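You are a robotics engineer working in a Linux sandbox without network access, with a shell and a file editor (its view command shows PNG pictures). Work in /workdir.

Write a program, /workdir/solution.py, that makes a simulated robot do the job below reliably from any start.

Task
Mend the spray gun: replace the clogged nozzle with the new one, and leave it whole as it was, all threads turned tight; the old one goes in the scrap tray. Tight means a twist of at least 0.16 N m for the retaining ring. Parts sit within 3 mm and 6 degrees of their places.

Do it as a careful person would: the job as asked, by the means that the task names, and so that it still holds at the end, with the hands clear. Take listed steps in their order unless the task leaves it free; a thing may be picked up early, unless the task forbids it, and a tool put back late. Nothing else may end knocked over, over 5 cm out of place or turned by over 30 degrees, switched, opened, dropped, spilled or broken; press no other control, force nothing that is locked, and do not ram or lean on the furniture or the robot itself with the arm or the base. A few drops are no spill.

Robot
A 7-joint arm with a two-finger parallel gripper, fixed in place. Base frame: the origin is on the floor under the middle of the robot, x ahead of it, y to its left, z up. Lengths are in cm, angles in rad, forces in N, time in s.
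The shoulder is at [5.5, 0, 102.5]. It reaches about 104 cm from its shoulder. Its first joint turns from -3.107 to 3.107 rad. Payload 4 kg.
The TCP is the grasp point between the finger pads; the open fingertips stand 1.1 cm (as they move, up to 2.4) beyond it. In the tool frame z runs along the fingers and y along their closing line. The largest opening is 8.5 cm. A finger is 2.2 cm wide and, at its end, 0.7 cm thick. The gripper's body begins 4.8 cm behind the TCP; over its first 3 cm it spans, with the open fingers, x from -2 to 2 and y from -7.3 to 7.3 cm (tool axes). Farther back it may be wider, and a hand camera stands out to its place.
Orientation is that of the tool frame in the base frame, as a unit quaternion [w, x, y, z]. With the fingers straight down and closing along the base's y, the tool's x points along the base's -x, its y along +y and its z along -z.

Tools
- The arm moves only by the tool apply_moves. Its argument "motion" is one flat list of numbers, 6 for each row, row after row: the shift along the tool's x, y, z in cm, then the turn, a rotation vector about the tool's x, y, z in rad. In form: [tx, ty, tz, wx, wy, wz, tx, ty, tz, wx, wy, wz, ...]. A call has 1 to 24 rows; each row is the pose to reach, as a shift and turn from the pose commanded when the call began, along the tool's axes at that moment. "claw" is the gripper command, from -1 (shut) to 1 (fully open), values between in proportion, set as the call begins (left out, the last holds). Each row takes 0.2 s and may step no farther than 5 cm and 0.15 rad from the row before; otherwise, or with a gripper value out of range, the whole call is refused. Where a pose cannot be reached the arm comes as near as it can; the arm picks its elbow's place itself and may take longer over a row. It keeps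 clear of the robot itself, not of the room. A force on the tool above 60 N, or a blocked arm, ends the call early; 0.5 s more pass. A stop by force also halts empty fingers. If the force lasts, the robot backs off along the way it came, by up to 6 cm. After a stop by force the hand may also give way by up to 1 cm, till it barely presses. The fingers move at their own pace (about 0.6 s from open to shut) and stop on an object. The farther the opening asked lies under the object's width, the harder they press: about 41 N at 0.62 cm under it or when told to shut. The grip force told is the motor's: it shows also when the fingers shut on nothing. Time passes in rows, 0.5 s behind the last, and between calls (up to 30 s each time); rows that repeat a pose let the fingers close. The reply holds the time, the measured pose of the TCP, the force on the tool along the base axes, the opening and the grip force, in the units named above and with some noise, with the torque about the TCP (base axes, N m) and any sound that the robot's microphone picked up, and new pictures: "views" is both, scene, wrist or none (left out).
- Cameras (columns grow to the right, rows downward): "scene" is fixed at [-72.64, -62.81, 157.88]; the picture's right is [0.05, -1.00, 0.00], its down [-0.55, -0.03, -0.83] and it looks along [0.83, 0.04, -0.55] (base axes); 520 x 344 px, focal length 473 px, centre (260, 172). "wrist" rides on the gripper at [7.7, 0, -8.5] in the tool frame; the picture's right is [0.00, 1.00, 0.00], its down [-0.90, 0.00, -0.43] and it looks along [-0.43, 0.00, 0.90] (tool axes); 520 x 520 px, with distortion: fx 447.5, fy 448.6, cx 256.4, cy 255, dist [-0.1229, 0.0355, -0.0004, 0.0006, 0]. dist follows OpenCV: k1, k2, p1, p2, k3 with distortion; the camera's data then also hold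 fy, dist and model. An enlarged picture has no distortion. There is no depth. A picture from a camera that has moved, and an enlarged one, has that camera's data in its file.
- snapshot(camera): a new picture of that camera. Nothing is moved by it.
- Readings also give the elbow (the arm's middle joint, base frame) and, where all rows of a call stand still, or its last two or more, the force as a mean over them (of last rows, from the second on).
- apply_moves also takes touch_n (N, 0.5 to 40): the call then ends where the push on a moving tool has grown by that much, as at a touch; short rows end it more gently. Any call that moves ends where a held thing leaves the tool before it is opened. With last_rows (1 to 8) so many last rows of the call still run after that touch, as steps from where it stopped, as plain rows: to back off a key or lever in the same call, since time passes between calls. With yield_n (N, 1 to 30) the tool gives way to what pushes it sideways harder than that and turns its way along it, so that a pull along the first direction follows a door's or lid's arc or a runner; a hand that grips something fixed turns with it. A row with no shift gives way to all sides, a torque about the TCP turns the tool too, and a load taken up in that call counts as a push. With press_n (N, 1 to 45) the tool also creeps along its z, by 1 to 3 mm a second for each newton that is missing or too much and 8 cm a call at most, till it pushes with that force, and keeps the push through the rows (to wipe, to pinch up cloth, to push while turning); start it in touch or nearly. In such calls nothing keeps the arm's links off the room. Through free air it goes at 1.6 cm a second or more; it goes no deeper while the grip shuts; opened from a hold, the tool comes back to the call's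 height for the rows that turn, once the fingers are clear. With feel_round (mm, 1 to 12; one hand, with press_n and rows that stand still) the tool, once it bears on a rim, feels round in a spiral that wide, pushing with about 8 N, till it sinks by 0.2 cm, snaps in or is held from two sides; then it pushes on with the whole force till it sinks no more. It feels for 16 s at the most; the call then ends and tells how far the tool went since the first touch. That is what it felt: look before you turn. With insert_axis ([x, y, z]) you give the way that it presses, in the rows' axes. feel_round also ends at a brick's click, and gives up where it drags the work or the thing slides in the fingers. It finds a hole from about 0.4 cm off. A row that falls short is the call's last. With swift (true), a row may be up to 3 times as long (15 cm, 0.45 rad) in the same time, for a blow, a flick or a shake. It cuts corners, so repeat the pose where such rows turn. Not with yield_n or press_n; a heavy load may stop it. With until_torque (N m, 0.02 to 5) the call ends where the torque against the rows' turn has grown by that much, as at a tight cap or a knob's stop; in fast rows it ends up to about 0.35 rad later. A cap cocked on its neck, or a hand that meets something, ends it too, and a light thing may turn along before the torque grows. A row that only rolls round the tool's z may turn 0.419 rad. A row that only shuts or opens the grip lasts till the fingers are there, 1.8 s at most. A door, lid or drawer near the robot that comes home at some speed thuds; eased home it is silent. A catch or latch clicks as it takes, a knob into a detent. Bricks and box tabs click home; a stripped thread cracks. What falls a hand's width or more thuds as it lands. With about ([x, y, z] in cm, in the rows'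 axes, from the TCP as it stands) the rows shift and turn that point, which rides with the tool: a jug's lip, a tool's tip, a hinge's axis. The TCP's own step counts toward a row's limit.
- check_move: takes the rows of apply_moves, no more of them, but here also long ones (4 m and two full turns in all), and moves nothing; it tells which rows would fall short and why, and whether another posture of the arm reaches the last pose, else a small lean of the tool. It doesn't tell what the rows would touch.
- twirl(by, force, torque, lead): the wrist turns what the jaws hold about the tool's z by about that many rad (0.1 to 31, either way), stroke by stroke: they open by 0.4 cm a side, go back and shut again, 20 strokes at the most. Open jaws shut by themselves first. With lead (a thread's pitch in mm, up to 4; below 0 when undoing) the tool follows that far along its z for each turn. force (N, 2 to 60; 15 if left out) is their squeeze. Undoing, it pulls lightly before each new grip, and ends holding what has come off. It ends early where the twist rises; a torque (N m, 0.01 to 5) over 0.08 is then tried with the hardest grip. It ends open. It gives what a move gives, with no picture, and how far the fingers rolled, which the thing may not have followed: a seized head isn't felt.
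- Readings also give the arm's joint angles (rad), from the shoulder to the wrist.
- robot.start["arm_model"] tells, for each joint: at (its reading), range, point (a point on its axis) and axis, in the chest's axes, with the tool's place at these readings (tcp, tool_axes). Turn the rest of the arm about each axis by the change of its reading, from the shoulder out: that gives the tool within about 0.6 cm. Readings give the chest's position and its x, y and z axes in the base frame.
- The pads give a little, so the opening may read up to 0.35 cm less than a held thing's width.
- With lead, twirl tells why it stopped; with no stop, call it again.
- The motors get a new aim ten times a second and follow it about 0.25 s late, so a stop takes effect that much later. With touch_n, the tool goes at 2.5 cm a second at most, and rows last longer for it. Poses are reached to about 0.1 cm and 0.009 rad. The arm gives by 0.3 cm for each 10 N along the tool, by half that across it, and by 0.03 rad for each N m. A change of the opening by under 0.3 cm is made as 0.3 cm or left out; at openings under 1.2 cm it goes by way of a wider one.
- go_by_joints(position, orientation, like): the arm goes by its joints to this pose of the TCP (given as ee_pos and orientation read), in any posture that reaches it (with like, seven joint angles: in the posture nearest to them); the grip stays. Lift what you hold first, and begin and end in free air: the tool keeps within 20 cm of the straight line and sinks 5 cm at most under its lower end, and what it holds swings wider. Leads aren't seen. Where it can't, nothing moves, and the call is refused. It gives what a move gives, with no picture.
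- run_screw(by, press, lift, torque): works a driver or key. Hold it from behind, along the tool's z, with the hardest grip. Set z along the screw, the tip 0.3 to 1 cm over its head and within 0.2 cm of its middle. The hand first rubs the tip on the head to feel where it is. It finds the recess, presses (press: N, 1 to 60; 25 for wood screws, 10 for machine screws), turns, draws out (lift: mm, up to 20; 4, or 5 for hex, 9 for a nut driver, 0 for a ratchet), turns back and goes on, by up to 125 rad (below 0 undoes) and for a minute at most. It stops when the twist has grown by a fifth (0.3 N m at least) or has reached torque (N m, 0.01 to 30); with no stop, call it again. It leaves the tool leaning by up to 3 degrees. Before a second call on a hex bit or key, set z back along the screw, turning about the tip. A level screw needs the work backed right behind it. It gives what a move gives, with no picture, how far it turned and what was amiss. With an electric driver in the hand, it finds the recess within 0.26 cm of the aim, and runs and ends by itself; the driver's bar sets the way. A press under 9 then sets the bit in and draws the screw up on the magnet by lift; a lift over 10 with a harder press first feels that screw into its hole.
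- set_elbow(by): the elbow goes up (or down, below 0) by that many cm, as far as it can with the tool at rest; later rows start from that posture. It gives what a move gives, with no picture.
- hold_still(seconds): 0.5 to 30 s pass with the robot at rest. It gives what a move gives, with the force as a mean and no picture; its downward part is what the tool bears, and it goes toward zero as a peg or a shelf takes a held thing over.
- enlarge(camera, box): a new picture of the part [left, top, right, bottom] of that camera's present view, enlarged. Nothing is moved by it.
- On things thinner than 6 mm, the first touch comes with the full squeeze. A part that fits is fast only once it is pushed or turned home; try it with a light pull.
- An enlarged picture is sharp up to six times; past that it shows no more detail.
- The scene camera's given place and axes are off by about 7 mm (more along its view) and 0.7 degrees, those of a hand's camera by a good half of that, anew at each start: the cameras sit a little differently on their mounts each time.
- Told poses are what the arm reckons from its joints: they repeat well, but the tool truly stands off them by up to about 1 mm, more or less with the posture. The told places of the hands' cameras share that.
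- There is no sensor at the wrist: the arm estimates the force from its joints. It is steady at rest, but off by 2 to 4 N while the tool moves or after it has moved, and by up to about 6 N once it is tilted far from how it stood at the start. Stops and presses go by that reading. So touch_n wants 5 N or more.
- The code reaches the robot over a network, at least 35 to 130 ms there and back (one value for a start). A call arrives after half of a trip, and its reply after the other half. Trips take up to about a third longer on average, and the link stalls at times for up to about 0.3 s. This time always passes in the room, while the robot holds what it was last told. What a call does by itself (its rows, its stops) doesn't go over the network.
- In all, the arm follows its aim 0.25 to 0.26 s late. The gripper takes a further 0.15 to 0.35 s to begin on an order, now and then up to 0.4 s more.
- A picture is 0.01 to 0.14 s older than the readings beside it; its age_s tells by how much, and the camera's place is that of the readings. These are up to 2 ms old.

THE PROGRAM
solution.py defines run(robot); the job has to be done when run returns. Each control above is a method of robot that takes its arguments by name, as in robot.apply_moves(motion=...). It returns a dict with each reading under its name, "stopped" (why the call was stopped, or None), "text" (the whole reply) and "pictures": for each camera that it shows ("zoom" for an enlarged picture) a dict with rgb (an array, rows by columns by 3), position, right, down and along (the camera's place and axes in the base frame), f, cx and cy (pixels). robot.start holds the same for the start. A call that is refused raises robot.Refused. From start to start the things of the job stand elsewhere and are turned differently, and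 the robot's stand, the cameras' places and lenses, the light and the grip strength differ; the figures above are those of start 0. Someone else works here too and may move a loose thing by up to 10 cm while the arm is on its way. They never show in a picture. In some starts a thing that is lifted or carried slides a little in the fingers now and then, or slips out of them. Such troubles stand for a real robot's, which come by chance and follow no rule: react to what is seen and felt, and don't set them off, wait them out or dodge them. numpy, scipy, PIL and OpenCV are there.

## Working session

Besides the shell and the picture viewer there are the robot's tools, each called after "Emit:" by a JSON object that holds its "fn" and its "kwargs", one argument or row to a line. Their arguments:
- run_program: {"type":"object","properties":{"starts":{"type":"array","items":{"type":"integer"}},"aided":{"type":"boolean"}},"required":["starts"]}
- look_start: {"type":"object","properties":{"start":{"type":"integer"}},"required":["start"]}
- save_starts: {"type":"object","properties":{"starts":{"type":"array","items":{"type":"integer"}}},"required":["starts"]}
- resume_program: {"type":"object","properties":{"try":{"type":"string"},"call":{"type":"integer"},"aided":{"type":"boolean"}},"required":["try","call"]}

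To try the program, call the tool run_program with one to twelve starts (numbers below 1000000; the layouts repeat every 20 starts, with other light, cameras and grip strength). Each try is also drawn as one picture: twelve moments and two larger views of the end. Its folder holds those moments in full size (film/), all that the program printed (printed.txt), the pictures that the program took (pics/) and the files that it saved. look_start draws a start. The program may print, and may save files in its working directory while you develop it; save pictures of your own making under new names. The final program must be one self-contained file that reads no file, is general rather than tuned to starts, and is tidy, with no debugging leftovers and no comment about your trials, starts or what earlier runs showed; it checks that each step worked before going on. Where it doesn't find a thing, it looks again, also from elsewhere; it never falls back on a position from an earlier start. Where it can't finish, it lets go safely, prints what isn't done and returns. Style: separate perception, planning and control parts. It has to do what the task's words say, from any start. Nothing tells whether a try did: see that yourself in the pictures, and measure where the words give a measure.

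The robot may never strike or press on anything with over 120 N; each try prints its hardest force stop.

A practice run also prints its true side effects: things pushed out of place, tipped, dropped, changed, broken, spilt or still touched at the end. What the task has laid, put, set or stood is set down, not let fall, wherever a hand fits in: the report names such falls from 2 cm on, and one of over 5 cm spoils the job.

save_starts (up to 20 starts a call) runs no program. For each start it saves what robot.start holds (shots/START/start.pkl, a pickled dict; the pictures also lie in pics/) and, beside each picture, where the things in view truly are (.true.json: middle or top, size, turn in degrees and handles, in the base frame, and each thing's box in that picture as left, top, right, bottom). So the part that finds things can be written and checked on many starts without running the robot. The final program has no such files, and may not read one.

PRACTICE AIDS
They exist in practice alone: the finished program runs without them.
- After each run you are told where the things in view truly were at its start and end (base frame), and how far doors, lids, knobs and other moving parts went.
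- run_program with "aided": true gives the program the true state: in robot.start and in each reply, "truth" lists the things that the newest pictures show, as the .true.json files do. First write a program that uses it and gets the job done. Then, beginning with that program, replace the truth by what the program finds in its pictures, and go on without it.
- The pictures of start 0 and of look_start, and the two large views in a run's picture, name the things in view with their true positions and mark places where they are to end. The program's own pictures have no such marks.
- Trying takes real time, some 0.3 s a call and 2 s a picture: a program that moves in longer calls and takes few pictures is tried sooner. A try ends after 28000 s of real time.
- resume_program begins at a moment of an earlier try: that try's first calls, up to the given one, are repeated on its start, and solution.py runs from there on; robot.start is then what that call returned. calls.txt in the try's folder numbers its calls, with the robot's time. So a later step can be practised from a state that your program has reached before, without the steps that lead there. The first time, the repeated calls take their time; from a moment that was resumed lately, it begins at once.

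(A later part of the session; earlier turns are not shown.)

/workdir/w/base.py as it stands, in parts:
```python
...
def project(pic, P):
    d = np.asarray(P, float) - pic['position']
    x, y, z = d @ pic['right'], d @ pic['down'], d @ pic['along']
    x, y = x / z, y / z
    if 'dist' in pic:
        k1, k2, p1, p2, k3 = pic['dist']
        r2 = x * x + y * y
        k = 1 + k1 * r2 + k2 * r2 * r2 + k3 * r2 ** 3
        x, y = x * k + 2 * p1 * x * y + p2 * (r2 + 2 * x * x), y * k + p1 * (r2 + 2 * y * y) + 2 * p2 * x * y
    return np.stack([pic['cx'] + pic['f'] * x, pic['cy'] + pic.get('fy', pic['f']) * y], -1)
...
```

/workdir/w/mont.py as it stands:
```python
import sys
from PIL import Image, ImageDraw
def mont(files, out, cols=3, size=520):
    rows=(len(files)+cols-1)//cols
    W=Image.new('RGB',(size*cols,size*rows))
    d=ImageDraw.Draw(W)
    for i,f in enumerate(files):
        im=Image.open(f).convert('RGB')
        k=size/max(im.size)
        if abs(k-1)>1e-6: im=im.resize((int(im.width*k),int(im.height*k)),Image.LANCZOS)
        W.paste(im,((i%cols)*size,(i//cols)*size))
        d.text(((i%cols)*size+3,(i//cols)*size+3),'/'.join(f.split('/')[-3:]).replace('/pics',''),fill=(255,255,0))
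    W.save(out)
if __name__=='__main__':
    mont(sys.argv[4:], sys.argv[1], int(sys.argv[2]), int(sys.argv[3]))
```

Emit:
{"fn": "run_program", "kwargs": {
  "starts": [0,1,2,3,4,7,10,13,17,19],
  "aided": true
}}

```text
start 0: the program ran to its end; ended at 27 s after 25 calls; force stops 0; side effects: none; picture: runs/010_start0/film.png
truly, at the start (base frame, cm): new nozzle middle [39.1, -49.7, 75.7], turned 118.0 degrees; air cap middle [30.4, -61.5, 84.4], turned -135.0 degrees; retaining ring middle [30.4, -61.5, 82.5], turned -135.0 degrees; scrap tray top [17.7, -74.2, 74.4], turned -135.0 degrees
truly, at the end (base frame, cm): new nozzle middle [39.1, -49.7, 75.7], turned 118.0 degrees; air cap middle [30.4, -61.5, 84.4], turned -135.0 degrees; retaining ring middle [30.4, -61.5, 82.5], turned -135.0 degrees; scrap tray top [17.7, -74.2, 74.4], turned -135.0 degrees; masking cap middle [50.8, -31.2, 76.6], turned -135.0 degrees; medium masking plug middle [57.9, -36.8, 76.1], turned -135.0 degrees; masking cap middle [55.9, -31.1, 76.6], turned -135.0 degrees; large masking plug middle [63.3, -38.5, 76.1], turned -135.0 degrees; medium masking plug middle [61.6, -33.2, 76.1], turned -135.0 degrees; leaflet middle [37.4, -80.5, 87.3], turned -135.0 degrees; scrap tray middle [17.7, -74.2, 75.5], turned -135.0 degrees
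survey     t=4.3 p=[35.73, -47.06, 102.1] F=[0.6, 1.2, 0.5] M=[-0.25, 0.03, -0.15] w=8.53 ff=0.1 q7=0.136 q3=-0.489  []
survey     t=6.0 p=[25.82, -56.93, 102.07] F=[-0.7, 0.5, 2.2] M=[-0.17, -0.14, -0.07] w=8.53 ff=0.1 q7=0.429 q3=-0.525  []
survey     t=7.7 p=[15.91, -66.85, 102.03] F=[0.6, 1.6, 0.0] M=[-0.31, -0.08, -0.11] w=8.53 ff=0.1 q7=0.642 q3=-0.501  []
cal        t=9.7 p=[30.4, -61.53, 97.01] F=[-0.6, 0.7, 2.2] M=[-0.12, -0.14, -0.03] w=8.53 ff=0.1 q7=0.073 q3=-0.272  []
cal        t=13.2 p=[30.43, -61.52, 91.03] F=[0.9, 1.7, 0.6] M=[-0.28, 0.01, 0.05] w=8.53 ff=0.1 q7=1.71 q3=-0.545  []
cal        t=16.3 p=[30.41, -61.52, 88.49] F=[0.4, 1.2, 2.6] M=[-0.38, 0.13, -0.02] w=8.53 ff=0.0 q7=0.3 q3=-0.293  []
cal        t=19.8 p=[30.46, -61.46, 91.03] F=[0.7, -0.1, 0.0] M=[-0.09, -0.02, -0.05] w=8.53 ff=0.0 q7=-1.164 q3=-0.012  []
cal        t=22.6 p=[30.38, -61.54, 88.5] F=[-1.2, 0.5, 3.2] M=[-0.12, -0.08, 0.01] w=8.53 ff=0.1 q7=-2.211 q3=0.222  []
noz        t=25.3 p=[38.38, -48.92, 90.0] F=[0.4, 0.1, 2.1] M=[0.0, 0.01, -0.04] w=8.53 ff=0.0 q7=-2.403 q3=0.204  []
noz        t=27.2 p=[38.42, -49.04, 89.99] F=[0.1, 0.8, 2.2] M=[-0.19, -0.01, 0.04] w=8.53 ff=0.0 q7=-1.798 q3=0.021  []

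start 1: the program ran to its end; ended at 28 s after 25 calls; force stops 0; side effects: none; picture: runs/010_start1/film.png
truly, at the start (base frame, cm): new nozzle middle [18.3, -46.1, 75.7], turned -67.0 degrees; air cap middle [23.3, -54.5, 84.4], turned -135.0 degrees; retaining ring middle [23.3, -54.5, 82.5], turned -135.0 degrees; scrap tray top [10.6, -67.2, 74.4], turned -135.0 degrees; masking cap middle [43.8, -24.1, 76.6], turned -135.0 degrees; masking cap middle [48.8, -24.1, 76.6], turned -135.0 degrees; masking cap middle [48.9, -19.0, 76.6], turned -135.0 degrees; medium masking plug middle [50.8, -29.8, 76.1], turned -135.0 degrees; medium masking plug middle [54.5, -26.1, 76.1], turned -135.0 degrees; large masking plug middle [56.2, -31.5, 76.1], turned -135.0 degrees
truly, at the end (base frame, cm): new nozzle middle [18.3, -46.1, 75.7], turned -67.0 degrees; air cap middle [23.3, -54.5, 84.4], turned -135.0 degrees; retaining ring middle [23.3, -54.5, 82.5], turned -135.0 degrees; scrap tray top [10.6, -67.2, 74.4], turned -135.0 degrees; scrap tray middle [10.6, -67.2, 75.5], turned -135.0 degrees; leaflet middle [28.8, -73.6, 87.3], turned -138.0 degrees
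survey     t=4.6 p=[28.64, -40.09, 102.02] F=[1.6, 0.3, 0.1] M=[-0.03, 0.21, -0.07] w=8.51 ff=0.0 q7=0.548 q3=0.096  []
survey     t=6.4 p=[18.72, -49.95, 102.06] F=[0.7, 0.2, 0.5] M=[0.11, 0.11, -0.02] w=8.51 ff=0.0 q7=0.962 q3=0.173  []
survey     t=8.1 p=[8.82, -59.81, 102.05] F=[1.0, -0.3, -0.9] M=[0.05, 0.15, 0.01] w=8.51 ff=0.0 q7=1.15 q3=0.201  []
cal        t=10.1 p=[23.27, -54.48, 97.01] F=[-0.1, -0.2, -0.3] M=[-0.03, -0.06, 0.08] w=8.51 ff=0.0 q7=0.375 q3=0.367  []
cal        t=13.7 p=[23.34, -54.51, 90.95] F=[2.0, 0.2, 0.2] M=[-0.06, 0.19, 0.04] w=8.51 ff=0.0 q7=1.932 q3=-0.061  []
cal        t=16.8 p=[23.3, -54.51, 88.44] F=[0.7, -0.6, 0.2] M=[0.1, -0.04, -0.05] w=8.51 ff=0.0 q7=0.635 q3=0.297  []
cal        t=20.4 p=[23.36, -54.43, 91.0] F=[0.7, -0.2, -0.8] M=[-0.02, 0.01, 0.0] w=8.51 ff=0.0 q7=-0.757 q3=0.674  []
cal        t=23.4 p=[23.32, -54.47, 88.48] F=[1.8, 0.4, 1.4] M=[0.01, 0.19, 0.1] w=8.51 ff=0.0 q7=-1.752 q3=0.906  []
noz        t=25.9 p=[17.58, -45.33, 89.97] F=[1.3, -1.0, 0.4] M=[0.08, 0.05, -0.05] w=8.51 ff=0.0 q7=-1.602 q3=0.986  []
noz        t=27.9 p=[17.63, -45.42, 90.0] F=[1.3, 1.2, 0.3] M=[-0.21, 0.16, -0.04] w=8.51 ff=0.0 q7=-1.018 q3=0.805  []

start 2: the program ran to its end; ended at 28 s after 25 calls; force stops 0; side effects: none; picture: runs/010_start2/film.png
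truly, at the start (base frame, cm): new nozzle middle [34.4, -54.5, 75.7], turned -167.0 degrees; air cap middle [23.3, -54.5, 84.4], turned -135.0 degrees; retaining ring middle [23.3, -54.5, 82.5], turned -135.0 degrees; scrap tray top [10.6, -67.2, 74.4], turned -135.0 degrees; scrap tray middle [10.6, -67.2, 75.5], turned -135.0 degrees; masking cap middle [43.8, -24.1, 76.6], turned -135.0 degrees
truly, at the end (base frame, cm): new nozzle middle [34.4, -54.5, 75.7], turned -167.0 degrees; air cap middle [23.3, -54.5, 84.4], turned -135.0 degrees; retaining ring middle [23.3, -54.5, 82.5], turned -135.0 degrees; scrap tray top [10.6, -67.2, 74.4], turned -135.0 degrees; leaflet middle [37.1, -72.4, 87.3], turned -137.0 degrees; scrap tray middle [10.6, -67.2, 75.5], turned -135.0 degrees; medium masking plug middle [50.8, -29.8, 76.1], turned -135.0 degrees; masking cap middle [43.8, -24.1, 76.6], turned -135.0 degrees; large masking plug middle [56.2, -31.5, 76.1], turned -135.0 degrees; masking cap middle [48.8, -24.1, 76.6], turned -135.0 degrees; medium masking plug middle [54.5, -26.1, 76.1], turned -135.0 degrees; masking cap middle [48.9, -19.0, 76.6], turned -135.0 degrees
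survey     t=4.3 p=[28.7, -40.05, 102.01] F=[-0.1, -0.5, 2.3] M=[-0.02, 0.1, 0.14] w=8.51 ff=0.0 q7=0.428 q3=-0.382  []
survey     t=6.0 p=[18.7, -49.98, 102.08] F=[0.8, 0.5, 1.7] M=[-0.11, 0.12, -0.03] w=8.51 ff=0.1 q7=0.784 q3=-0.305  []
survey     t=7.8 p=[8.82, -59.78, 102.08] F=[1.8, 1.5, -0.1] M=[-0.18, 0.22, -0.23] w=8.51 ff=0.1 q7=0.939 q3=-0.293  []
cal        t=10.0 p=[23.32, -54.47, 97.01] F=[0.2, -0.5, 0.9] M=[0.07, 0.11, 0.06] w=8.51 ff=0.2 q7=0.188 q3=-0.061  []
cal        t=13.6 p=[23.3, -54.55, 91.0] F=[0.7, -0.7, 1.6] M=[-0.11, -0.08, 0.07] w=8.51 ff=0.1 q7=1.728 q3=-0.469  []
cal        t=16.8 p=[23.37, -54.51, 88.54] F=[0.1, 0.1, 0.4] M=[-0.1, -0.24, 0.09] w=8.51 ff=0.0 q7=0.421 q3=-0.108  []
cal        t=20.5 p=[23.29, -54.47, 91.02] F=[-0.3, 0.4, 1.4] M=[-0.24, -0.03, 0.03] w=8.51 ff=0.1 q7=-0.944 q3=0.276  []
cal        t=23.5 p=[23.31, -54.47, 88.5] F=[-0.7, -0.6, 3.7] M=[-0.13, -0.15, 0.12] w=8.51 ff=0.1 q7=-1.939 q3=0.538  []
noz        t=26.3 p=[33.74, -53.79, 90.02] F=[1.3, -2.3, 2.2] M=[0.25, 0.14, 0.11] w=8.51 ff=0.0 q7=-2.135 q3=0.548  []
noz        t=28.2 p=[33.7, -53.85, 90.01] F=[0.8, -1.1, 1.0] M=[0.07, -0.04, 0.13] w=8.51 ff=0.0 q7=-1.504 q3=0.394  []

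start 3: the program ran to its end; ended at 28 s after 25 calls; force stops 0; side effects: none; picture: runs/010_start3/film.png
truly, at the start (base frame, cm): new nozzle middle [26.1, -33.0, 75.7], turned 165.0 degrees; air cap middle [30.4, -40.3, 84.4], turned -135.0 degrees; retaining ring middle [30.4, -40.3, 82.5], turned -135.0 degrees; scrap tray top [17.7, -53.0, 74.4], turned -135.0 degrees; scrap tray middle [17.7, -53.0, 75.5], turned -135.0 degrees; leaflet middle [39.3, -61.9, 87.3], turned -129.0 degrees
truly, at the end (base frame, cm): new nozzle middle [26.1, -33.0, 75.7], turned 165.0 degrees; air cap middle [30.4, -40.3, 84.4], turned -135.0 degrees; retaining ring middle [30.4, -40.3, 82.5], turned -135.0 degrees; scrap tray middle [17.7, -53.0, 75.5], turned -135.0 degrees; leaflet middle [39.3, -61.9, 87.3], turned -129.0 degrees
survey     t=4.3 p=[35.73, -25.79, 102.1] F=[-0.6, 1.0, 1.9] M=[-0.25, 0.05, 0.01] w=8.53 ff=0.0 q7=-0.126 q3=-0.279  []
survey     t=6.1 p=[25.82, -35.76, 102.03] F=[-0.1, 0.2, 1.7] M=[0.15, 0.09, 0.04] w=8.53 ff=0.0 q7=0.567 q3=0.016  []
survey     t=7.9 p=[15.93, -45.67, 102.03] F=[-1.1, 0.2, 2.3] M=[0.1, -0.08, 0.15] w=8.53 ff=0.1 q7=1.009 q3=0.07  []
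cal        t=10.1 p=[30.45, -40.27, 96.96] F=[-0.7, 0.2, 1.2] M=[-0.02, -0.1, 0.09] w=8.53 ff=0.0 q7=0.112 q3=0.309  []
cal        t=13.6 p=[30.38, -40.27, 90.98] F=[-0.1, 0.5, -0.1] M=[-0.1, 0.05, 0.05] w=8.53 ff=0.2 q7=1.665 q3=-0.112  []
cal        t=16.8 p=[30.41, -40.31, 88.48] F=[-0.4, 0.1, 1.0] M=[0.11, -0.15, 0.01] w=8.53 ff=0.0 q7=0.398 q3=0.267  []
cal        t=20.4 p=[30.36, -40.32, 91.02] F=[0.1, 1.0, 1.9] M=[-0.18, 0.03, 0.06] w=8.53 ff=0.0 q7=-0.955 q3=0.689  []
cal        t=23.4 p=[30.45, -40.32, 88.48] F=[-0.5, -0.5, 1.1] M=[0.11, -0.07, 0.03] w=8.53 ff=0.1 q7=-1.895 q3=0.96  []
noz        t=25.9 p=[25.39, -32.25, 90.04] F=[0.8, -0.1, 0.7] M=[0.01, -0.08, 0.02] w=8.53 ff=0.1 q7=-1.888 q3=1.058  []
noz        t=27.9 p=[25.4, -32.25, 90.04] F=[0.4, 0.4, 0.7] M=[0.09, 0.05, 0.11] w=8.53 ff=0.1 q7=-1.318 q3=0.86  []

start 4: the program ran to its end; ended at 29 s after 25 calls; force stops 0; side effects: none; picture: runs/010_start4/film.png
truly, at the start (base frame, cm): new nozzle middle [30.5, -51.9, 75.7], turned -157.0 degrees; air cap middle [19.8, -50.9, 84.4], turned -135.0 degrees; retaining ring middle [19.8, -50.9, 82.5], turned -135.0 degrees; scrap tray top [7.1, -63.6, 74.4], turned -135.0 degrees; medium masking plug middle [47.3, -26.2, 76.1], turned -135.0 degrees; masking cap middle [45.3, -20.5, 76.6], turned -135.0 degrees; medium masking plug middle [51.0, -22.6, 76.1], turned -135.0 degrees; large masking plug middle [52.7, -27.9, 76.1], turned -135.0 degrees; masking cap middle [40.2, -20.6, 76.6], turned -135.0 degrees; masking cap middle [45.3, -15.5, 76.6], turned -135.0 degrees; leaflet middle [80.2, -23.6, 87.3], turned -135.0 degrees
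truly, at the end (base frame, cm): new nozzle middle [30.5, -51.9, 75.7], turned -157.0 degrees; air cap middle [19.8, -50.9, 84.4], turned -135.0 degrees; retaining ring middle [19.8, -50.9, 82.5], turned -135.0 degrees; scrap tray top [7.1, -63.6, 74.4], turned -135.0 degrees; leaflet middle [36.4, -68.1, 87.3], turned -135.0 degrees; scrap tray middle [7.1, -63.6, 75.5], turned -135.0 degrees; medium masking plug middle [47.3, -26.2, 76.1], turned -135.0 degrees; masking cap middle [40.2, -20.6, 76.6], turned -135.0 degrees; large masking plug middle [52.7, -27.9, 76.1], turned -135.0 degrees; masking cap middle [45.3, -20.5, 76.6], turned -135.0 degrees; medium masking plug middle [51.0, -22.6, 76.1], turned -135.0 degrees; masking cap middle [45.3, -15.5, 76.6], turned -135.0 degrees
survey     t=4.7 p=[25.13, -36.38, 102.05] F=[0.9, 1.3, -0.9] M=[-0.24, 0.1, -0.16] w=8.51 ff=0.0 q7=0.632 q3=0.52  []
survey     t=6.5 p=[15.26, -46.31, 102.09] F=[-2.3, 0.4, -1.9] M=[-0.19, -0.28, 0.02] w=8.51 ff=0.0 q7=1.194 q3=0.658  []
survey     t=8.1 p=[5.28, -56.18, 102.04] F=[-1.2, 0.7, -0.1] M=[-0.38, -0.37, 0.0] w=8.51 ff=0.1 q7=1.415 q3=0.648  []
cal        t=10.2 p=[19.84, -50.78, 97.0] F=[-0.4, 1.4, 0.5] M=[-0.54, 0.0, -0.19] w=8.51 ff=0.0 q7=0.618 q3=0.801  []
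cal        t=13.8 p=[19.78, -50.9, 90.99] F=[-0.8, -0.7, 1.1] M=[-0.11, -0.16, 0.18] w=8.51 ff=0.1 q7=2.176 q3=0.33  []
cal        t=17.0 p=[19.76, -50.87, 88.46] F=[-0.6, 1.7, -0.4] M=[-0.43, -0.07, -0.17] w=8.51 ff=0.0 q7=0.925 q3=0.712  []
cal        t=20.7 p=[19.81, -50.89, 90.99] F=[-0.6, 0.9, -1.6] M=[-0.32, -0.08, -0.14] w=8.51 ff=0.1 q7=-0.473 q3=1.086  []
cal        t=23.7 p=[19.76, -50.81, 88.51] F=[0.0, 0.7, 0.6] M=[-0.23, -0.16, 0.08] w=8.51 ff=0.0 q7=-1.466 q3=1.304  []
noz        t=26.5 p=[29.79, -51.13, 90.01] F=[-0.5, 2.0, 0.3] M=[-0.4, -0.2, 0.04] w=8.51 ff=0.0 q7=-1.716 q3=1.297  []
noz        t=28.5 p=[29.79, -51.22, 90.04] F=[-1.3, 0.5, 0.4] M=[-0.21, 0.0, -0.03] w=8.51 ff=0.0 q7=-1.072 q3=1.171  []

start 7: the program ran to its end; ended at 28 s after 25 calls; force stops 0; side effects: none; picture: runs/010_start7/film.png
truly, at the start (base frame, cm): new nozzle middle [53.7, -32.6, 75.7], turned -114.0 degrees; air cap middle [33.9, -43.8, 84.4], turned -135.0 degrees; retaining ring middle [33.9, -43.8, 82.5], turned -135.0 degrees; scrap tray top [21.2, -56.6, 74.4], turned -135.0 degrees; scrap tray middle [21.2, -56.6, 75.5], turned -135.0 degrees
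truly, at the end (base frame, cm): new nozzle middle [53.7, -32.6, 75.7], turned -114.0 degrees; air cap middle [33.9, -43.8, 84.4], turned -135.0 degrees; retaining ring middle [33.9, -43.8, 82.5], turned -135.0 degrees; scrap tray top [21.2, -56.6, 74.4], turned -135.0 degrees; medium masking plug middle [61.4, -19.2, 76.1], turned -135.0 degrees; leaflet middle [56.7, -52.8, 87.3], turned -136.0 degrees; large masking plug middle [66.8, -20.9, 76.1], turned -135.0 degrees; masking cap middle [54.4, -13.5, 76.6], turned -135.0 degrees; medium masking plug middle [65.1, -15.5, 76.1], turned -135.0 degrees; scrap tray middle [21.2, -56.6, 75.5], turned -135.0 degrees; leaflet middle [94.3, -16.5, 87.3], turned -135.0 degrees
survey     t=4.3 p=[39.22, -29.34, 102.09] F=[-0.7, -1.0, 0.6] M=[0.29, -0.1, 0.07] w=8.51 ff=0.1 q7=-0.145 q3=-0.145  []
survey     t=5.9 p=[29.26, -39.32, 102.01] F=[-0.1, 0.9, -1.0] M=[-0.04, -0.19, -0.01] w=8.51 ff=0.0 q7=0.487 q3=-0.003  []
survey     t=7.7 p=[19.4, -49.19, 102.07] F=[1.6, 1.5, -1.1] M=[-0.09, 0.14, -0.23] w=8.51 ff=0.1 q7=0.878 q3=0.003  []
cal        t=9.7 p=[33.88, -43.83, 97.03] F=[1.2, 0.3, 0.6] M=[-0.04, 0.11, 0.02] w=8.51 ff=0.0 q7=0.07 q3=0.257  []
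cal        t=13.2 p=[33.87, -43.8, 90.99] F=[0.9, 0.1, -0.1] M=[-0.07, 0.09, 0.01] w=8.51 ff=0.1 q7=1.613 q3=-0.169  []
cal        t=16.4 p=[33.93, -43.86, 88.52] F=[0.6, -1.0, -0.2] M=[0.22, 0.08, -0.06] w=8.51 ff=0.1 q7=0.34 q3=0.213  []
cal        t=19.9 p=[33.91, -43.82, 91.07] F=[1.4, -1.2, -0.2] M=[0.23, 0.19, -0.11] w=8.51 ff=0.1 q7=-1.016 q3=0.625  []
cal        t=22.8 p=[33.9, -43.81, 88.53] F=[1.2, 1.0, 0.2] M=[-0.13, 0.08, 0.0] w=8.51 ff=0.0 q7=-1.981 q3=0.887  []
noz        t=25.9 p=[53.03, -31.92, 90.0] F=[0.6, -0.9, -0.7] M=[0.08, 0.0, -0.04] w=8.51 ff=0.1 q7=-2.445 q3=0.881  []
noz        t=27.9 p=[53.0, -31.94, 90.02] F=[1.2, 0.4, -0.2] M=[-0.08, 0.27, -0.07] w=8.51 ff=0.0 q7=-1.827 q3=0.719  []

start 10: the program ran to its end; ended at 27 s after 25 calls; force stops 0; side effects: none; picture: runs/010_start10/film.png
truly, at the start (base frame, cm): new nozzle middle [17.7, -55.7, 75.7], turned 168.0 degrees; air cap middle [23.3, -61.5, 84.4], turned -135.0 degrees; retaining ring middle [23.3, -61.5, 82.5], turned -135.0 degrees; scrap tray top [10.6, -74.2, 74.4], turned -135.0 degrees; masking cap middle [43.8, -31.2, 76.6], turned -135.0 degrees; masking cap middle [48.8, -31.1, 76.6], turned -135.0 degrees; masking cap middle [48.9, -26.1, 76.6], turned -135.0 degrees; medium masking plug middle [50.8, -36.9, 76.1], turned -135.0 degrees; medium masking plug middle [54.5, -33.2, 76.1], turned -135.0 degrees; large masking plug middle [56.2, -38.5, 76.1], turned -135.0 degrees
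truly, at the end (base frame, cm): new nozzle middle [17.7, -55.7, 75.7], turned 168.0 degrees; air cap middle [23.3, -61.5, 84.4], turned -135.0 degrees; retaining ring middle [23.3, -61.5, 82.5], turned -135.0 degrees; scrap tray top [10.6, -74.2, 74.4], turned -135.0 degrees; scrap tray middle [10.6, -74.2, 75.5], turned -135.0 degrees; leaflet middle [31.7, -81.3, 87.3], turned -132.0 degrees; masking cap middle [43.8, -31.2, 76.6], turned -135.0 degrees; medium masking plug middle [50.8, -36.9, 76.1], turned -135.0 degrees; masking cap middle [48.8, -31.1, 76.6], turned -135.0 degrees
survey     t=4.3 p=[28.63, -47.09, 102.05] F=[0.4, 0.8, -1.5] M=[0.0, 0.0, 0.16] w=8.53 ff=0.1 q7=0.368 q3=-0.529  []
survey     t=6.0 p=[18.77, -56.99, 102.04] F=[-1.1, -0.8, -1.5] M=[0.3, -0.2, 0.19] w=8.53 ff=0.1 q7=0.634 q3=-0.497  []
survey     t=7.6 p=[8.85, -66.85, 101.99] F=[0.3, 0.1, -0.6] M=[0.05, 0.0, 0.0] w=8.53 ff=0.1 q7=0.785 q3=-0.487  []
cal        t=9.6 p=[23.38, -61.49, 97.01] F=[0.1, 1.2, -0.9] M=[-0.01, 0.07, 0.2] w=8.53 ff=0.0 q7=0.176 q3=-0.227  []
cal        t=13.1 p=[23.33, -61.53, 90.97] F=[1.2, 2.2, 1.0] M=[-0.21, 0.23, 0.14] w=8.53 ff=0.1 q7=1.782 q3=-0.553  []
cal        t=16.2 p=[23.36, -61.5, 88.47] F=[-1.0, -0.1, -0.4] M=[0.09, -0.12, 0.21] w=8.53 ff=0.0 q7=0.407 q3=-0.257  []
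cal        t=19.7 p=[23.39, -61.49, 90.99] F=[1.2, 0.6, -1.4] M=[0.02, 0.31, -0.06] w=8.53 ff=0.1 q7=-1.028 q3=0.068  []
cal        t=22.6 p=[23.3, -61.43, 88.44] F=[-0.1, -1.9, -0.7] M=[0.23, -0.06, 0.15] w=8.53 ff=0.0 q7=-2.066 q3=0.291  []
noz        t=25.4 p=[17.03, -54.96, 89.94] F=[0.4, 1.0, -1.1] M=[-0.06, 0.07, -0.08] w=8.53 ff=0.0 q7=-1.951 q3=0.312  []
noz        t=27.3 p=[16.98, -55.04, 90.01] F=[-0.3, 0.3, -0.5] M=[-0.03, 0.06, 0.13] w=8.53 ff=0.1 q7=-1.349 q3=0.126  []

start 13: the program ran to its end; ended at 30 s after 25 calls; force stops 0; side effects: none; picture: runs/010_start13/film.png
truly, at the start (base frame, cm): new nozzle middle [27.3, -40.9, 75.7], turned 45.0 degrees; air cap middle [26.9, -58.0, 84.4], turned -135.0 degrees; retaining ring middle [26.9, -58.0, 82.5], turned -135.0 degrees; scrap tray top [14.1, -70.7, 74.4], turned -135.0 degrees; masking cap middle [47.3, -27.7, 76.6], turned -135.0 degrees; masking cap middle [52.3, -27.6, 76.6], turned -135.0 degrees; medium masking plug middle [54.4, -33.3, 76.1], turned -135.0 degrees; masking cap middle [52.4, -22.6, 76.6], turned -135.0 degrees; medium masking plug middle [58.0, -29.6, 76.1], turned -135.0 degrees; large masking plug middle [59.7, -35.0, 76.1], turned -135.0 degrees; leaflet middle [50.0, -65.0, 87.3], turned -130.0 degrees
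truly, at the end (base frame, cm): new nozzle middle [27.3, -40.9, 75.7], turned 45.0 degrees; air cap middle [26.9, -58.0, 84.4], turned -135.0 degrees; retaining ring middle [26.9, -58.0, 82.5], turned -135.0 degrees; scrap tray top [14.1, -70.7, 74.4], turned -135.0 degrees; masking cap middle [47.3, -27.7, 76.6], turned -135.0 degrees; masking cap middle [52.3, -27.6, 76.6], turned -135.0 degrees; medium masking plug middle [54.4, -33.3, 76.1], turned -135.0 degrees; leaflet middle [50.0, -65.0, 87.3], turned -130.0 degrees; large masking plug middle [59.7, -35.0, 76.1], turned -135.0 degrees; scrap tray middle [14.1, -70.7, 75.5], turned -135.0 degrees
survey     t=4.3 p=[32.25, -43.51, 102.1] F=[0.3, -0.2, -1.8] M=[-0.18, -0.06, 0.02] w=8.52 ff=0.0 q7=0.314 q3=-0.342  []
survey     t=5.9 p=[22.27, -53.39, 102.02] F=[-1.1, -1.0, -0.2] M=[-0.03, -0.23, 0.23] w=8.52 ff=0.1 q7=0.653 q3=-0.314  []
survey     t=7.7 p=[12.39, -63.31, 102.06] F=[-1.4, -0.9, -0.1] M=[-0.03, -0.14, 0.34] w=8.52 ff=0.1 q7=0.824 q3=-0.312  []
cal        t=10.5 p=[26.84, -57.98, 96.97] F=[1.1, 0.0, -0.5] M=[-0.03, 0.1, 0.11] w=8.52 ff=0.0 q7=0.154 q3=-0.077  []
cal        t=14.8 p=[26.9, -57.97, 90.99] F=[-0.1, -0.5, -0.3] M=[-0.01, -0.03, -0.12] w=8.52 ff=0.1 q7=1.723 q3=-0.447  []
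cal        t=18.0 p=[26.91, -57.98, 88.51] F=[0.4, 0.3, -0.1] M=[-0.1, -0.02, 0.04] w=8.52 ff=0.0 q7=0.38 q3=-0.122  []
cal        t=21.5 p=[26.93, -57.93, 91.03] F=[0.8, -0.6, -0.9] M=[0.07, 0.08, -0.01] w=8.52 ff=0.0 q7=-1.016 q3=0.251  []
cal        t=24.5 p=[26.88, -57.94, 88.46] F=[-0.1, 1.2, -0.2] M=[-0.27, 0.06, 0.11] w=8.52 ff=0.0 q7=-2.035 q3=0.482  []
noz        t=27.6 p=[26.58, -40.15, 90.0] F=[0.5, 0.2, -1.8] M=[-0.03, 0.05, 0.08] w=8.52 ff=0.0 q7=-2.105 q3=0.518  []
noz        t=29.6 p=[26.64, -40.15, 90.08] F=[1.1, -1.0, -0.6] M=[0.09, 0.09, 0.01] w=8.52 ff=0.0 q7=-1.508 q3=0.351  []

start 17: the program ran to its end; ended at 27 s after 25 calls; force stops 0; side effects: none; picture: runs/010_start17/film.png
truly, at the start (base frame, cm): new nozzle middle [41.0, -39.2, 75.7], turned 71.0 degrees; air cap middle [30.4, -47.4, 84.4], turned -135.0 degrees; retaining ring middle [30.4, -47.4, 82.5], turned -135.0 degrees; scrap tray top [17.7, -60.1, 74.4], turned -135.0 degrees
truly, at the end (base frame, cm): new nozzle middle [41.0, -39.2, 75.7], turned 71.0 degrees; air cap middle [30.4, -47.4, 84.4], turned -135.0 degrees; retaining ring middle [30.4, -47.4, 82.5], turned -135.0 degrees; medium masking plug middle [57.9, -22.7, 76.1], turned -135.0 degrees; masking cap middle [55.9, -17.0, 76.6], turned -135.0 degrees; leaflet middle [42.9, -68.0, 87.3], turned -137.0 degrees; large masking plug middle [63.3, -24.4, 76.1], turned -135.0 degrees; medium masking plug middle [61.6, -19.0, 76.1], turned -135.0 degrees; scrap tray middle [17.7, -60.1, 75.5], turned -135.0 degrees
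survey     t=4.3 p=[35.72, -32.93, 102.04] F=[-1.6, -3.0, -0.6] M=[0.28, -0.32, 0.34] w=8.51 ff=0.0 q7=0.063 q3=-0.201  []
survey     t=5.9 p=[25.79, -42.84, 101.97] F=[-0.3, -1.1, -0.5] M=[0.04, -0.05, 0.2] w=8.51 ff=0.0 q7=0.6 q3=-0.188  []
survey     t=7.6 p=[15.94, -52.73, 102.03] F=[-2.3, -1.7, -0.4] M=[0.11, -0.38, 0.21] w=8.51 ff=0.1 q7=0.911 q3=-0.124  []
cal        t=9.6 p=[30.36, -47.37, 96.96] F=[-2.7, -0.9, -1.3] M=[0.09, -0.23, 0.05] w=8.51 ff=0.0 q7=0.11 q3=0.145  []
cal        t=13.1 p=[30.47, -47.35, 90.95] F=[-3.2, -1.2, -0.2] M=[0.16, -0.47, 0.07] w=8.51 ff=0.0 q7=1.649 q3=-0.269  []
cal        t=16.2 p=[30.37, -47.34, 88.45] F=[-0.7, 0.4, 0.5] M=[0.04, -0.07, 0.05] w=8.51 ff=0.0 q7=0.38 q3=0.119  []
cal        t=19.6 p=[30.38, -47.36, 90.97] F=[-1.7, -2.0, -0.4] M=[0.28, -0.23, 0.06] w=8.51 ff=0.0 q7=-0.984 q3=0.534  []
cal        t=22.5 p=[30.46, -47.38, 88.47] F=[-1.4, -0.3, 0.4] M=[0.06, -0.17, 0.01] w=8.51 ff=0.0 q7=-1.953 q3=0.782  []
noz        t=25.1 p=[40.28, -38.48, 89.96] F=[-3.1, -0.9, -1.4] M=[0.1, -0.25, 0.05] w=8.51 ff=0.0 q7=-2.199 q3=0.806  []
noz        t=27.0 p=[40.34, -38.53, 90.01] F=[-2.1, -0.7, -0.6] M=[0.17, -0.28, 0.07] w=8.51 ff=0.1 q7=-1.6 q3=0.632  []

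start 19: the program ran to its end; ended at 28 s after 25 calls; force stops 0; side effects: none; picture: runs/010_start19/film.png
truly, at the start (base frame, cm): new nozzle middle [20.1, -72.1, 75.7], turned 146.0 degrees; air cap middle [23.3, -54.5, 84.4], turned -135.0 degrees; retaining ring middle [23.3, -54.5, 82.5], turned -135.0 degrees; scrap tray top [10.6, -67.2, 74.4], turned -135.0 degrees; masking cap middle [43.8, -24.1, 76.6], turned -135.0 degrees; masking cap middle [48.8, -24.1, 76.6], turned -135.0 degrees; masking cap middle [48.9, -19.0, 76.6], turned -135.0 degrees; medium masking plug middle [50.8, -29.8, 76.1], turned -135.0 degrees; medium masking plug middle [54.5, -26.1, 76.1], turned -135.0 degrees; large masking plug middle [56.2, -31.5, 76.1], turned -135.0 degrees; leaflet middle [46.6, -61.7, 87.3], turned -139.0 degrees
truly, at the end (base frame, cm): new nozzle middle [20.1, -72.1, 75.7], turned 146.0 degrees; air cap middle [23.3, -54.5, 84.4], turned -135.0 degrees; retaining ring middle [23.3, -54.5, 82.5], turned -135.0 degrees; scrap tray top [10.6, -67.2, 74.4], turned -135.0 degrees; scrap tray middle [10.6, -67.2, 75.5], turned -135.0 degrees; leaflet middle [46.6, -61.7, 87.3], turned -139.0 degrees
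survey     t=4.4 p=[28.67, -40.12, 102.13] F=[0.9, 0.2, -0.9] M=[-0.02, -0.16, -0.15] w=8.52 ff=0.0 q7=0.431 q3=-0.384  []
survey     t=6.0 p=[18.72, -49.98, 102.06] F=[0.9, -0.9, -0.9] M=[0.18, -0.02, -0.03] w=8.52 ff=0.1 q7=0.782 q3=-0.309  []
survey     t=7.7 p=[8.81, -59.89, 102.06] F=[-0.2, 0.7, -0.5] M=[-0.19, -0.2, -0.19] w=8.52 ff=0.1 q7=0.955 q3=-0.255  []
cal        t=9.7 p=[23.37, -54.53, 97.02] F=[-0.3, 0.3, 0.8] M=[0.03, 0.16, -0.12] w=8.52 ff=0.2 q7=0.188 q3=-0.063  []
cal        t=13.3 p=[23.34, -54.49, 91.03] F=[-0.1, 0.5, 0.2] M=[-0.01, -0.02, 0.05] w=8.52 ff=0.2 q7=1.733 q3=-0.468  []
cal        t=16.4 p=[23.3, -54.55, 88.53] F=[-0.5, 0.4, -0.6] M=[-0.18, -0.03, -0.24] w=8.52 ff=0.0 q7=0.424 q3=-0.108  []
cal        t=19.9 p=[23.3, -54.52, 91.07] F=[-1.0, -0.9, -0.4] M=[0.07, -0.12, -0.04] w=8.52 ff=0.0 q7=-0.937 q3=0.302  []
cal        t=22.9 p=[23.3, -54.57, 88.52] F=[0.3, 0.8, -1.2] M=[0.04, 0.09, -0.04] w=8.52 ff=0.1 q7=-1.932 q3=0.557  []
noz        t=25.9 p=[19.41, -71.46, 90.03] F=[0.1, -0.9, -1.3] M=[0.22, -0.15, -0.07] w=8.52 ff=0.1 q7=-1.93 q3=0.466  []
noz        t=27.9 p=[19.41, -71.18, 89.96] F=[0.4, -1.0, -1.0] M=[0.05, -0.06, -0.3] w=8.52 ff=0.0 q7=-1.705 q3=0.466  [('out of reach, approached as far as the arm can', 'row 3 (row 3: joint 4 at its end (1 is at the shoulder); short by 0.2 cm and 0.07 rad)')]
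```

```bash
cd /workdir; ls runs/010_start2 runs/010_start2/pics | grep -v json | tr '\n' ' '; python3 w/mont.py w/m.png 4 390 $(ls runs/010_start2/pics/*.png | grep -v -e 000_ -e scene| head -20)
```

```text
runs/010_start2: calls.txt film film.png log.pkl pics printed.txt solution.py  runs/010_start2/pics: 000_scene.png 000_wrist.png 001_zoom.png 002_wrist.png 003_wrist.png 005_wrist.png 006_scene.png 007_zoom.png 008_wrist.png 009_zoom.png 010_wrist.png 012_zoom.png 013_wrist.png 014_zoom.png 015_scene.png 016_zoom.png 017_wrist.png 018_zoom.png 019_scene.png 020_zoom.png 021_wrist.png 022_zoom.png 024_wrist.png 026_zoom.png 027_wrist.png 028_zoom.png 
```

View /workdir/w/m.png

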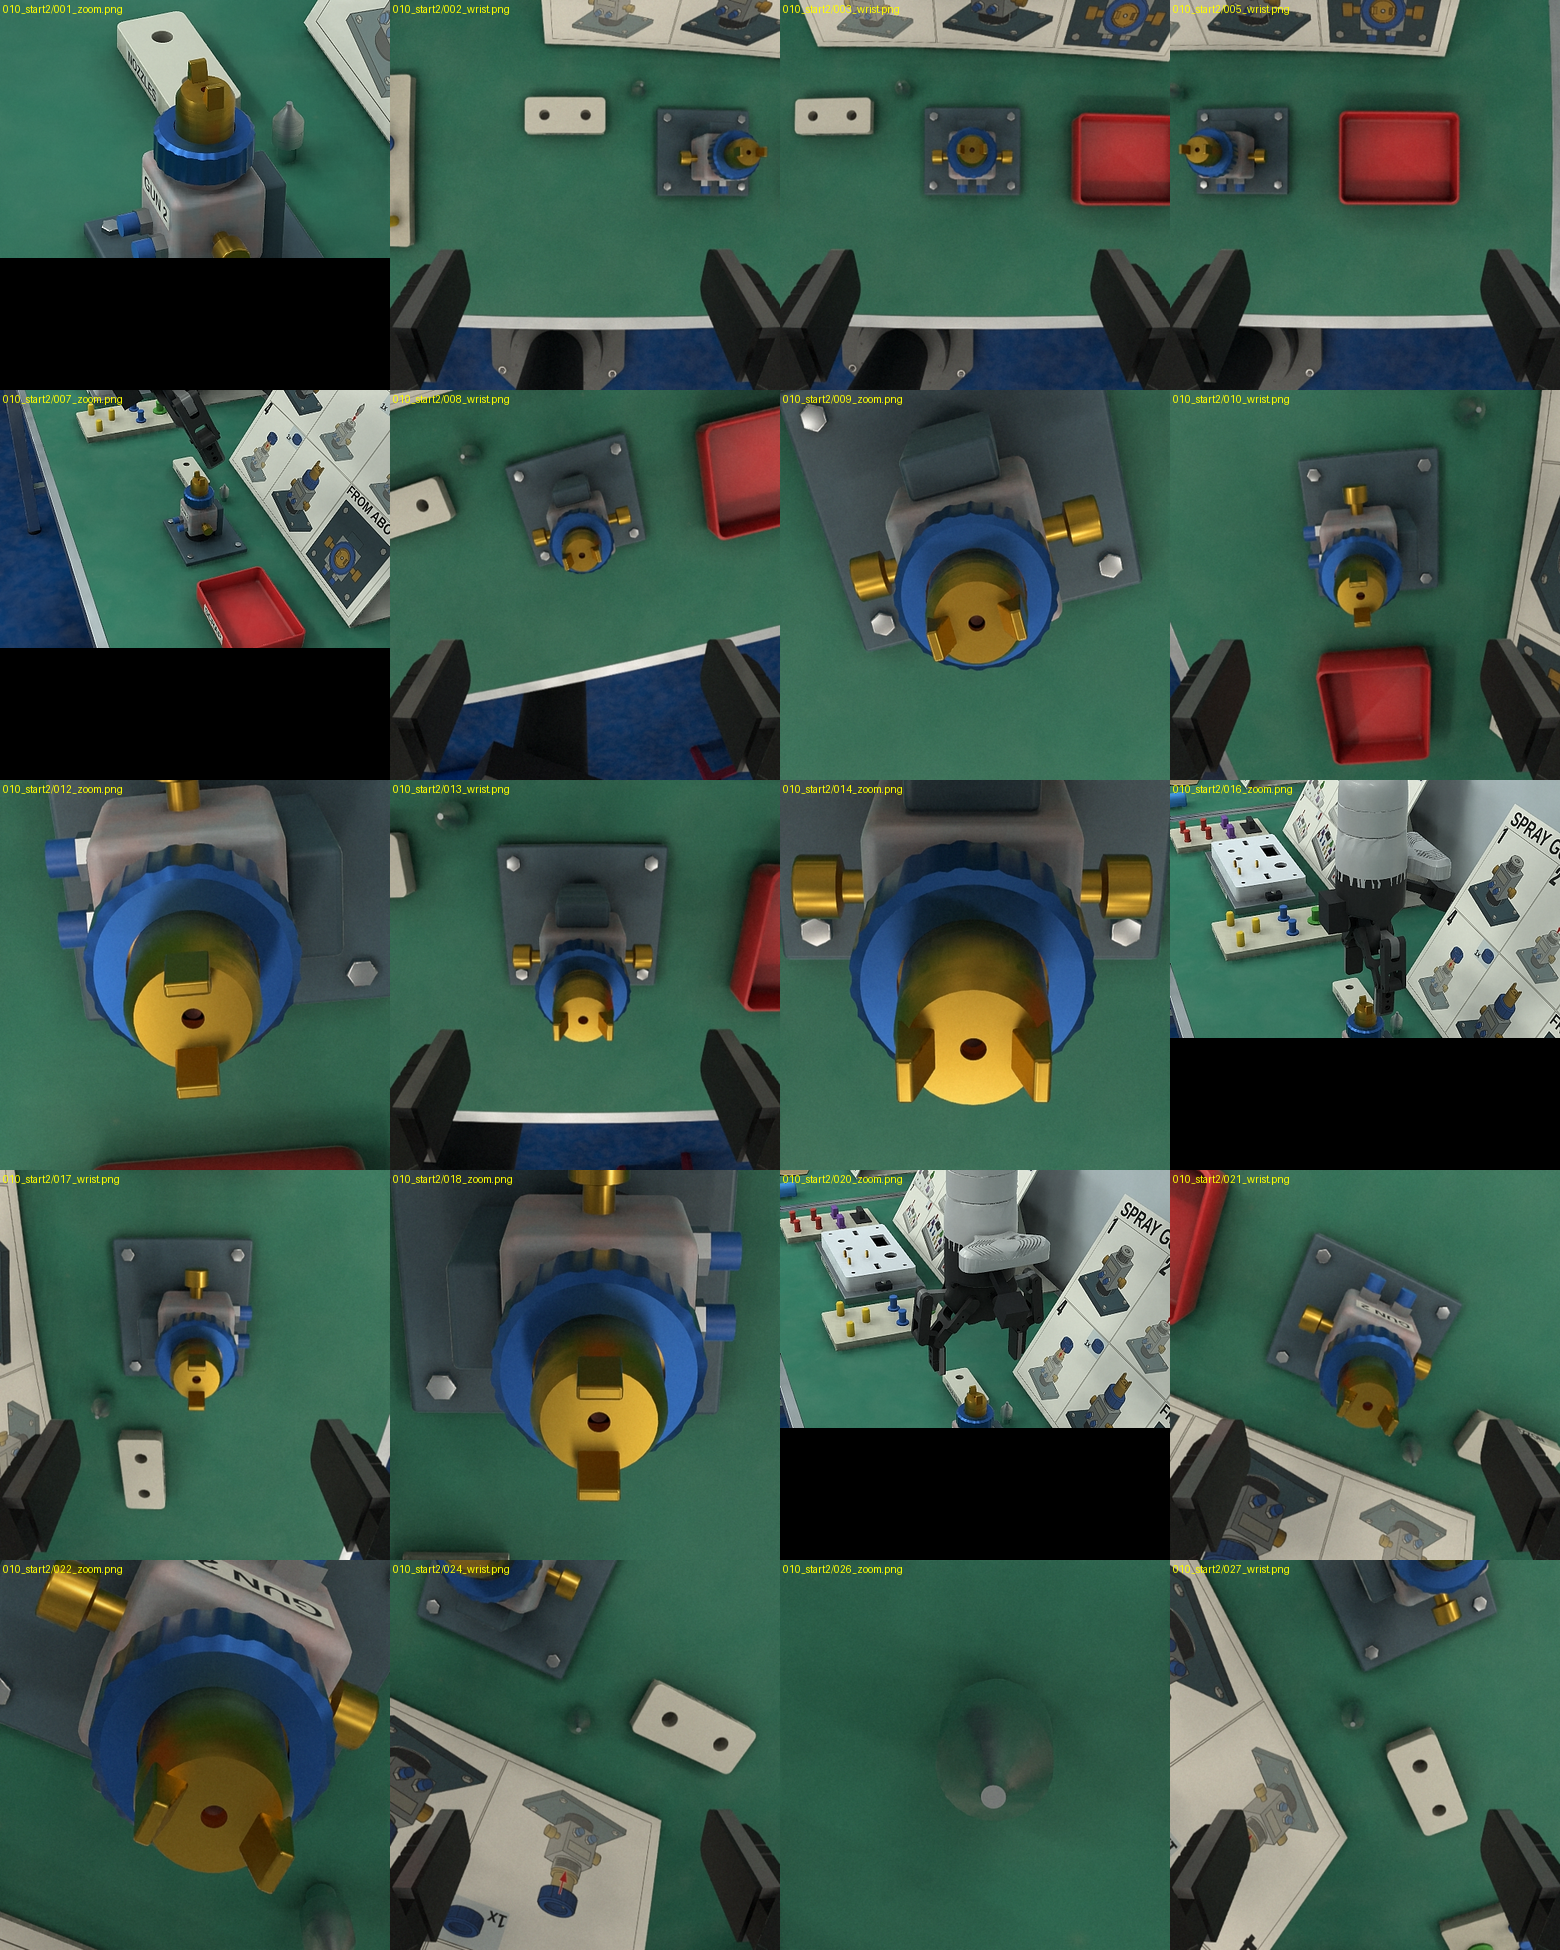

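```bash
mkdir -p /workdir/src; cd /workdir; cat > src/a_head.py <<'EOF'
"""Mend the spray gun: swap the clogged nozzle for the new one and close the gun again.

Lengths are in cm, angles in rad, places in the robot's base frame. The file has four parts:
the models of the parts, perception, planning and control; the job itself comes last.
"""
import itertools
from dataclasses import dataclass, replace

import cv2
import numpy as np
from scipy import ndimage
from scipy.optimize import least_squares
from scipy.spatial.transform import Rotation

UP = np.array([0.0, 0.0, 1.0])


class Trouble(Exception):
    """A step could not be done."""


def unit(v):
    return v / np.linalg.norm(v, axis=-1, keepdims=True)


def wrap(angle, period=2 * np.pi):
    """The equivalent angle nearest to zero."""
    return (angle + period / 2) % period - period / 2


def turn(rotvec):
    return Rotation.from_rotvec(rotvec).as_matrix()


def level(heading):
    """The horizontal unit vector with that heading."""
    return np.array([np.cos(heading), np.sin(heading), 0.0])


def at_height(point, z):
    return np.array([point[0], point[1], z])


@dataclass(frozen=True)
class Pose:
    """A frame: its origin and its axes, as columns."""
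    p: np.ndarray
    R: np.ndarray

    def __matmul__(self, other):
        return Pose(self.apply(other.p), self.R @ other.R)

    def apply(self, points):
        return np.asarray(points, float) @ self.R.T + self.p

    def inverse(self):
        return Pose(-self.R.T @ self.p, self.R.T)

    @property
    def axis(self):
        return self.R[:, 2]

    @property
    def yaw(self):
        return float(np.arctan2(self.R[1, 0], self.R[0, 0]))

    @property
    def tilt(self):
        return float(np.arccos(np.clip(self.R[2, 2], -1, 1)))


def upright(point, yaw=0.0):
    return Pose(np.array(point, float), turn(UP * yaw))


IDENTITY = upright([0, 0, 0])
EOF
cat > w/dev.py <<'EOF'
import sys, pickle, glob, numpy as np, cv2
sys.path.insert(0,'/workdir/w')
def load(*names):
    ns={'__name__':'__main__'}
    for n in names: exec(compile(open(f'/workdir/src/{n}.py').read(), n, 'exec'), ns)
    return ns
def logof(run): return pickle.load(open(f'/workdir/runs/{run}/log.pkl','rb'))
def truth(rep,name):
    for t in rep.get('truth',[]):
        if t['name']==name and 'centre' in t: return t
def grid(ims, cols, size, out):
    rows=(len(ims)+cols-1)//cols
    W=np.zeros((rows*size,cols*size,3),np.uint8)
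    for i,im in enumerate(ims):
        if im.ndim==2: im=np.dstack([im]*3)
        k=size/max(im.shape[:2]); im=cv2.resize(im,(int(im.shape[1]*k),int(im.shape[0]*k)),interpolation=cv2.INTER_AREA)
        W[(i//cols)*size:(i//cols)*size+im.shape[0],(i%cols)*size:(i%cols)*size+im.shape[1]]=im
    cv2.imwrite(out,W[...,::-1])
def dots(im, uv, col=(255,255,0), r=1):
    for u,v in uv:
        if np.isfinite(u) and abs(u)<5000 and abs(v)<5000: cv2.circle(im,(int(round(u*8)),int(round(v*8))),int(r*8),col,-1,cv2.LINE_AA,3)
    return im
EOF
cat > w/t1.py <<'EOF'
from dev import *
import json
# side-on unprojection: resample an oblique picture onto the vertical plane through the axis, facing the camera
def pic(run,name):
    d=json.load(open(f'/workdir/runs/{run}/pics/{name}.json')); d={k:np.array(v) if isinstance(v,list) else v for k,v in d.items()}
    d['rgb']=cv2.imread(f'/workdir/runs/{run}/pics/{name}.png')[...,::-1].copy(); return d
from base import project
ims=[]
for run,name,g in (('003_start1','011_zoom',[23.3,-54.5]),('006_start1','061_zoom',[23.3,-54.5]),('006_start1','079_zoom',[23.3,-54.5]),('007_start1','100_zoom',[23.3,-54.5]),('003_start1','015_zoom',[18.3,-46.1]),('003_start1','009_zoom',[23.3,-54.5])):
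    p=pic(run,name); im=p['rgb'].copy()
    for k in range(0,520,50):
        cv2.line(im,(k,0),(k,6),(255,255,0)); cv2.line(im,(0,k),(6,k),(255,255,0)); cv2.putText(im,str(k),(k+2,16),0,0.35,(255,255,0)); cv2.putText(im,str(k),(8,k+4),0,0.35,(255,255,0))
    zs=np.arange(81,87) if g[0]>20 else np.arange(74,79)
    uv=project(p,[[g[0],g[1],z] for z in zs]); dots(im,uv-.5,(255,0,255),2)
    print(name,p['f'],np.round(uv,1).tolist(),[round(p['f']/((np.array([*g,z])-p['position'])@p['along']),1) for z in zs])
    ims.append(im)
grid(ims,3,520,'/workdir/w/m.png')
EOF
cd w; python3 t1.py
```

```text
011_zoom 1146.7 [[262.8, 179.7], [262.8, 232.4], [262.8, 288.5], [262.8, 348.4], [262.8, 412.5], [262.8, 481.1]] [np.float64(62.7), np.float64(64.7), np.float64(66.8), np.float64(69.0), np.float64(71.4), np.float64(74.0)]
061_zoom 1149.2 [[259.9, 164.8], [259.8, 211.2], [259.7, 260.5], [259.6, 313.2], [259.5, 369.5], [259.4, 429.8]] [np.float64(59.3), np.float64(61.2), np.float64(63.1), np.float64(65.3), np.float64(67.5), np.float64(69.9)]
079_zoom 1442.7 [[259.9, 141.2], [259.8, 199.4], [259.7, 261.4], [259.6, 327.5], [259.5, 398.2], [259.5, 473.9]] [np.float64(74.4), np.float64(76.7), np.float64(79.2), np.float64(81.9), np.float64(84.7), np.float64(87.7)]
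100_zoom 1442.7 [[261.5, 143.3], [261.2, 201.6], [261.0, 263.7], [260.7, 329.9], [260.5, 400.6], [260.2, 476.3]] [np.float64(74.5), np.float64(76.8), np.float64(79.3), np.float64(81.9), np.float64(84.7), np.float64(87.7)]
015_zoom 1647.6 [[259.4, 122.5], [259.3, 202.6], [259.1, 289.5], [258.9, 384.1], [258.6, 487.5]] [np.float64(101.4), np.float64(105.6), np.float64(110.1), np.float64(115.0), np.float64(120.3)]
009_zoom 1149.2 [[261.3, 256.4], [261.3, 258.9], [261.3, 261.7], [261.3, 264.7], [261.2, 268.1], [261.2, 271.9]] [np.float64(51.7), np.float64(54.1), np.float64(56.8), np.float64(59.7), np.float64(63.0), np.float64(66.6)]
```

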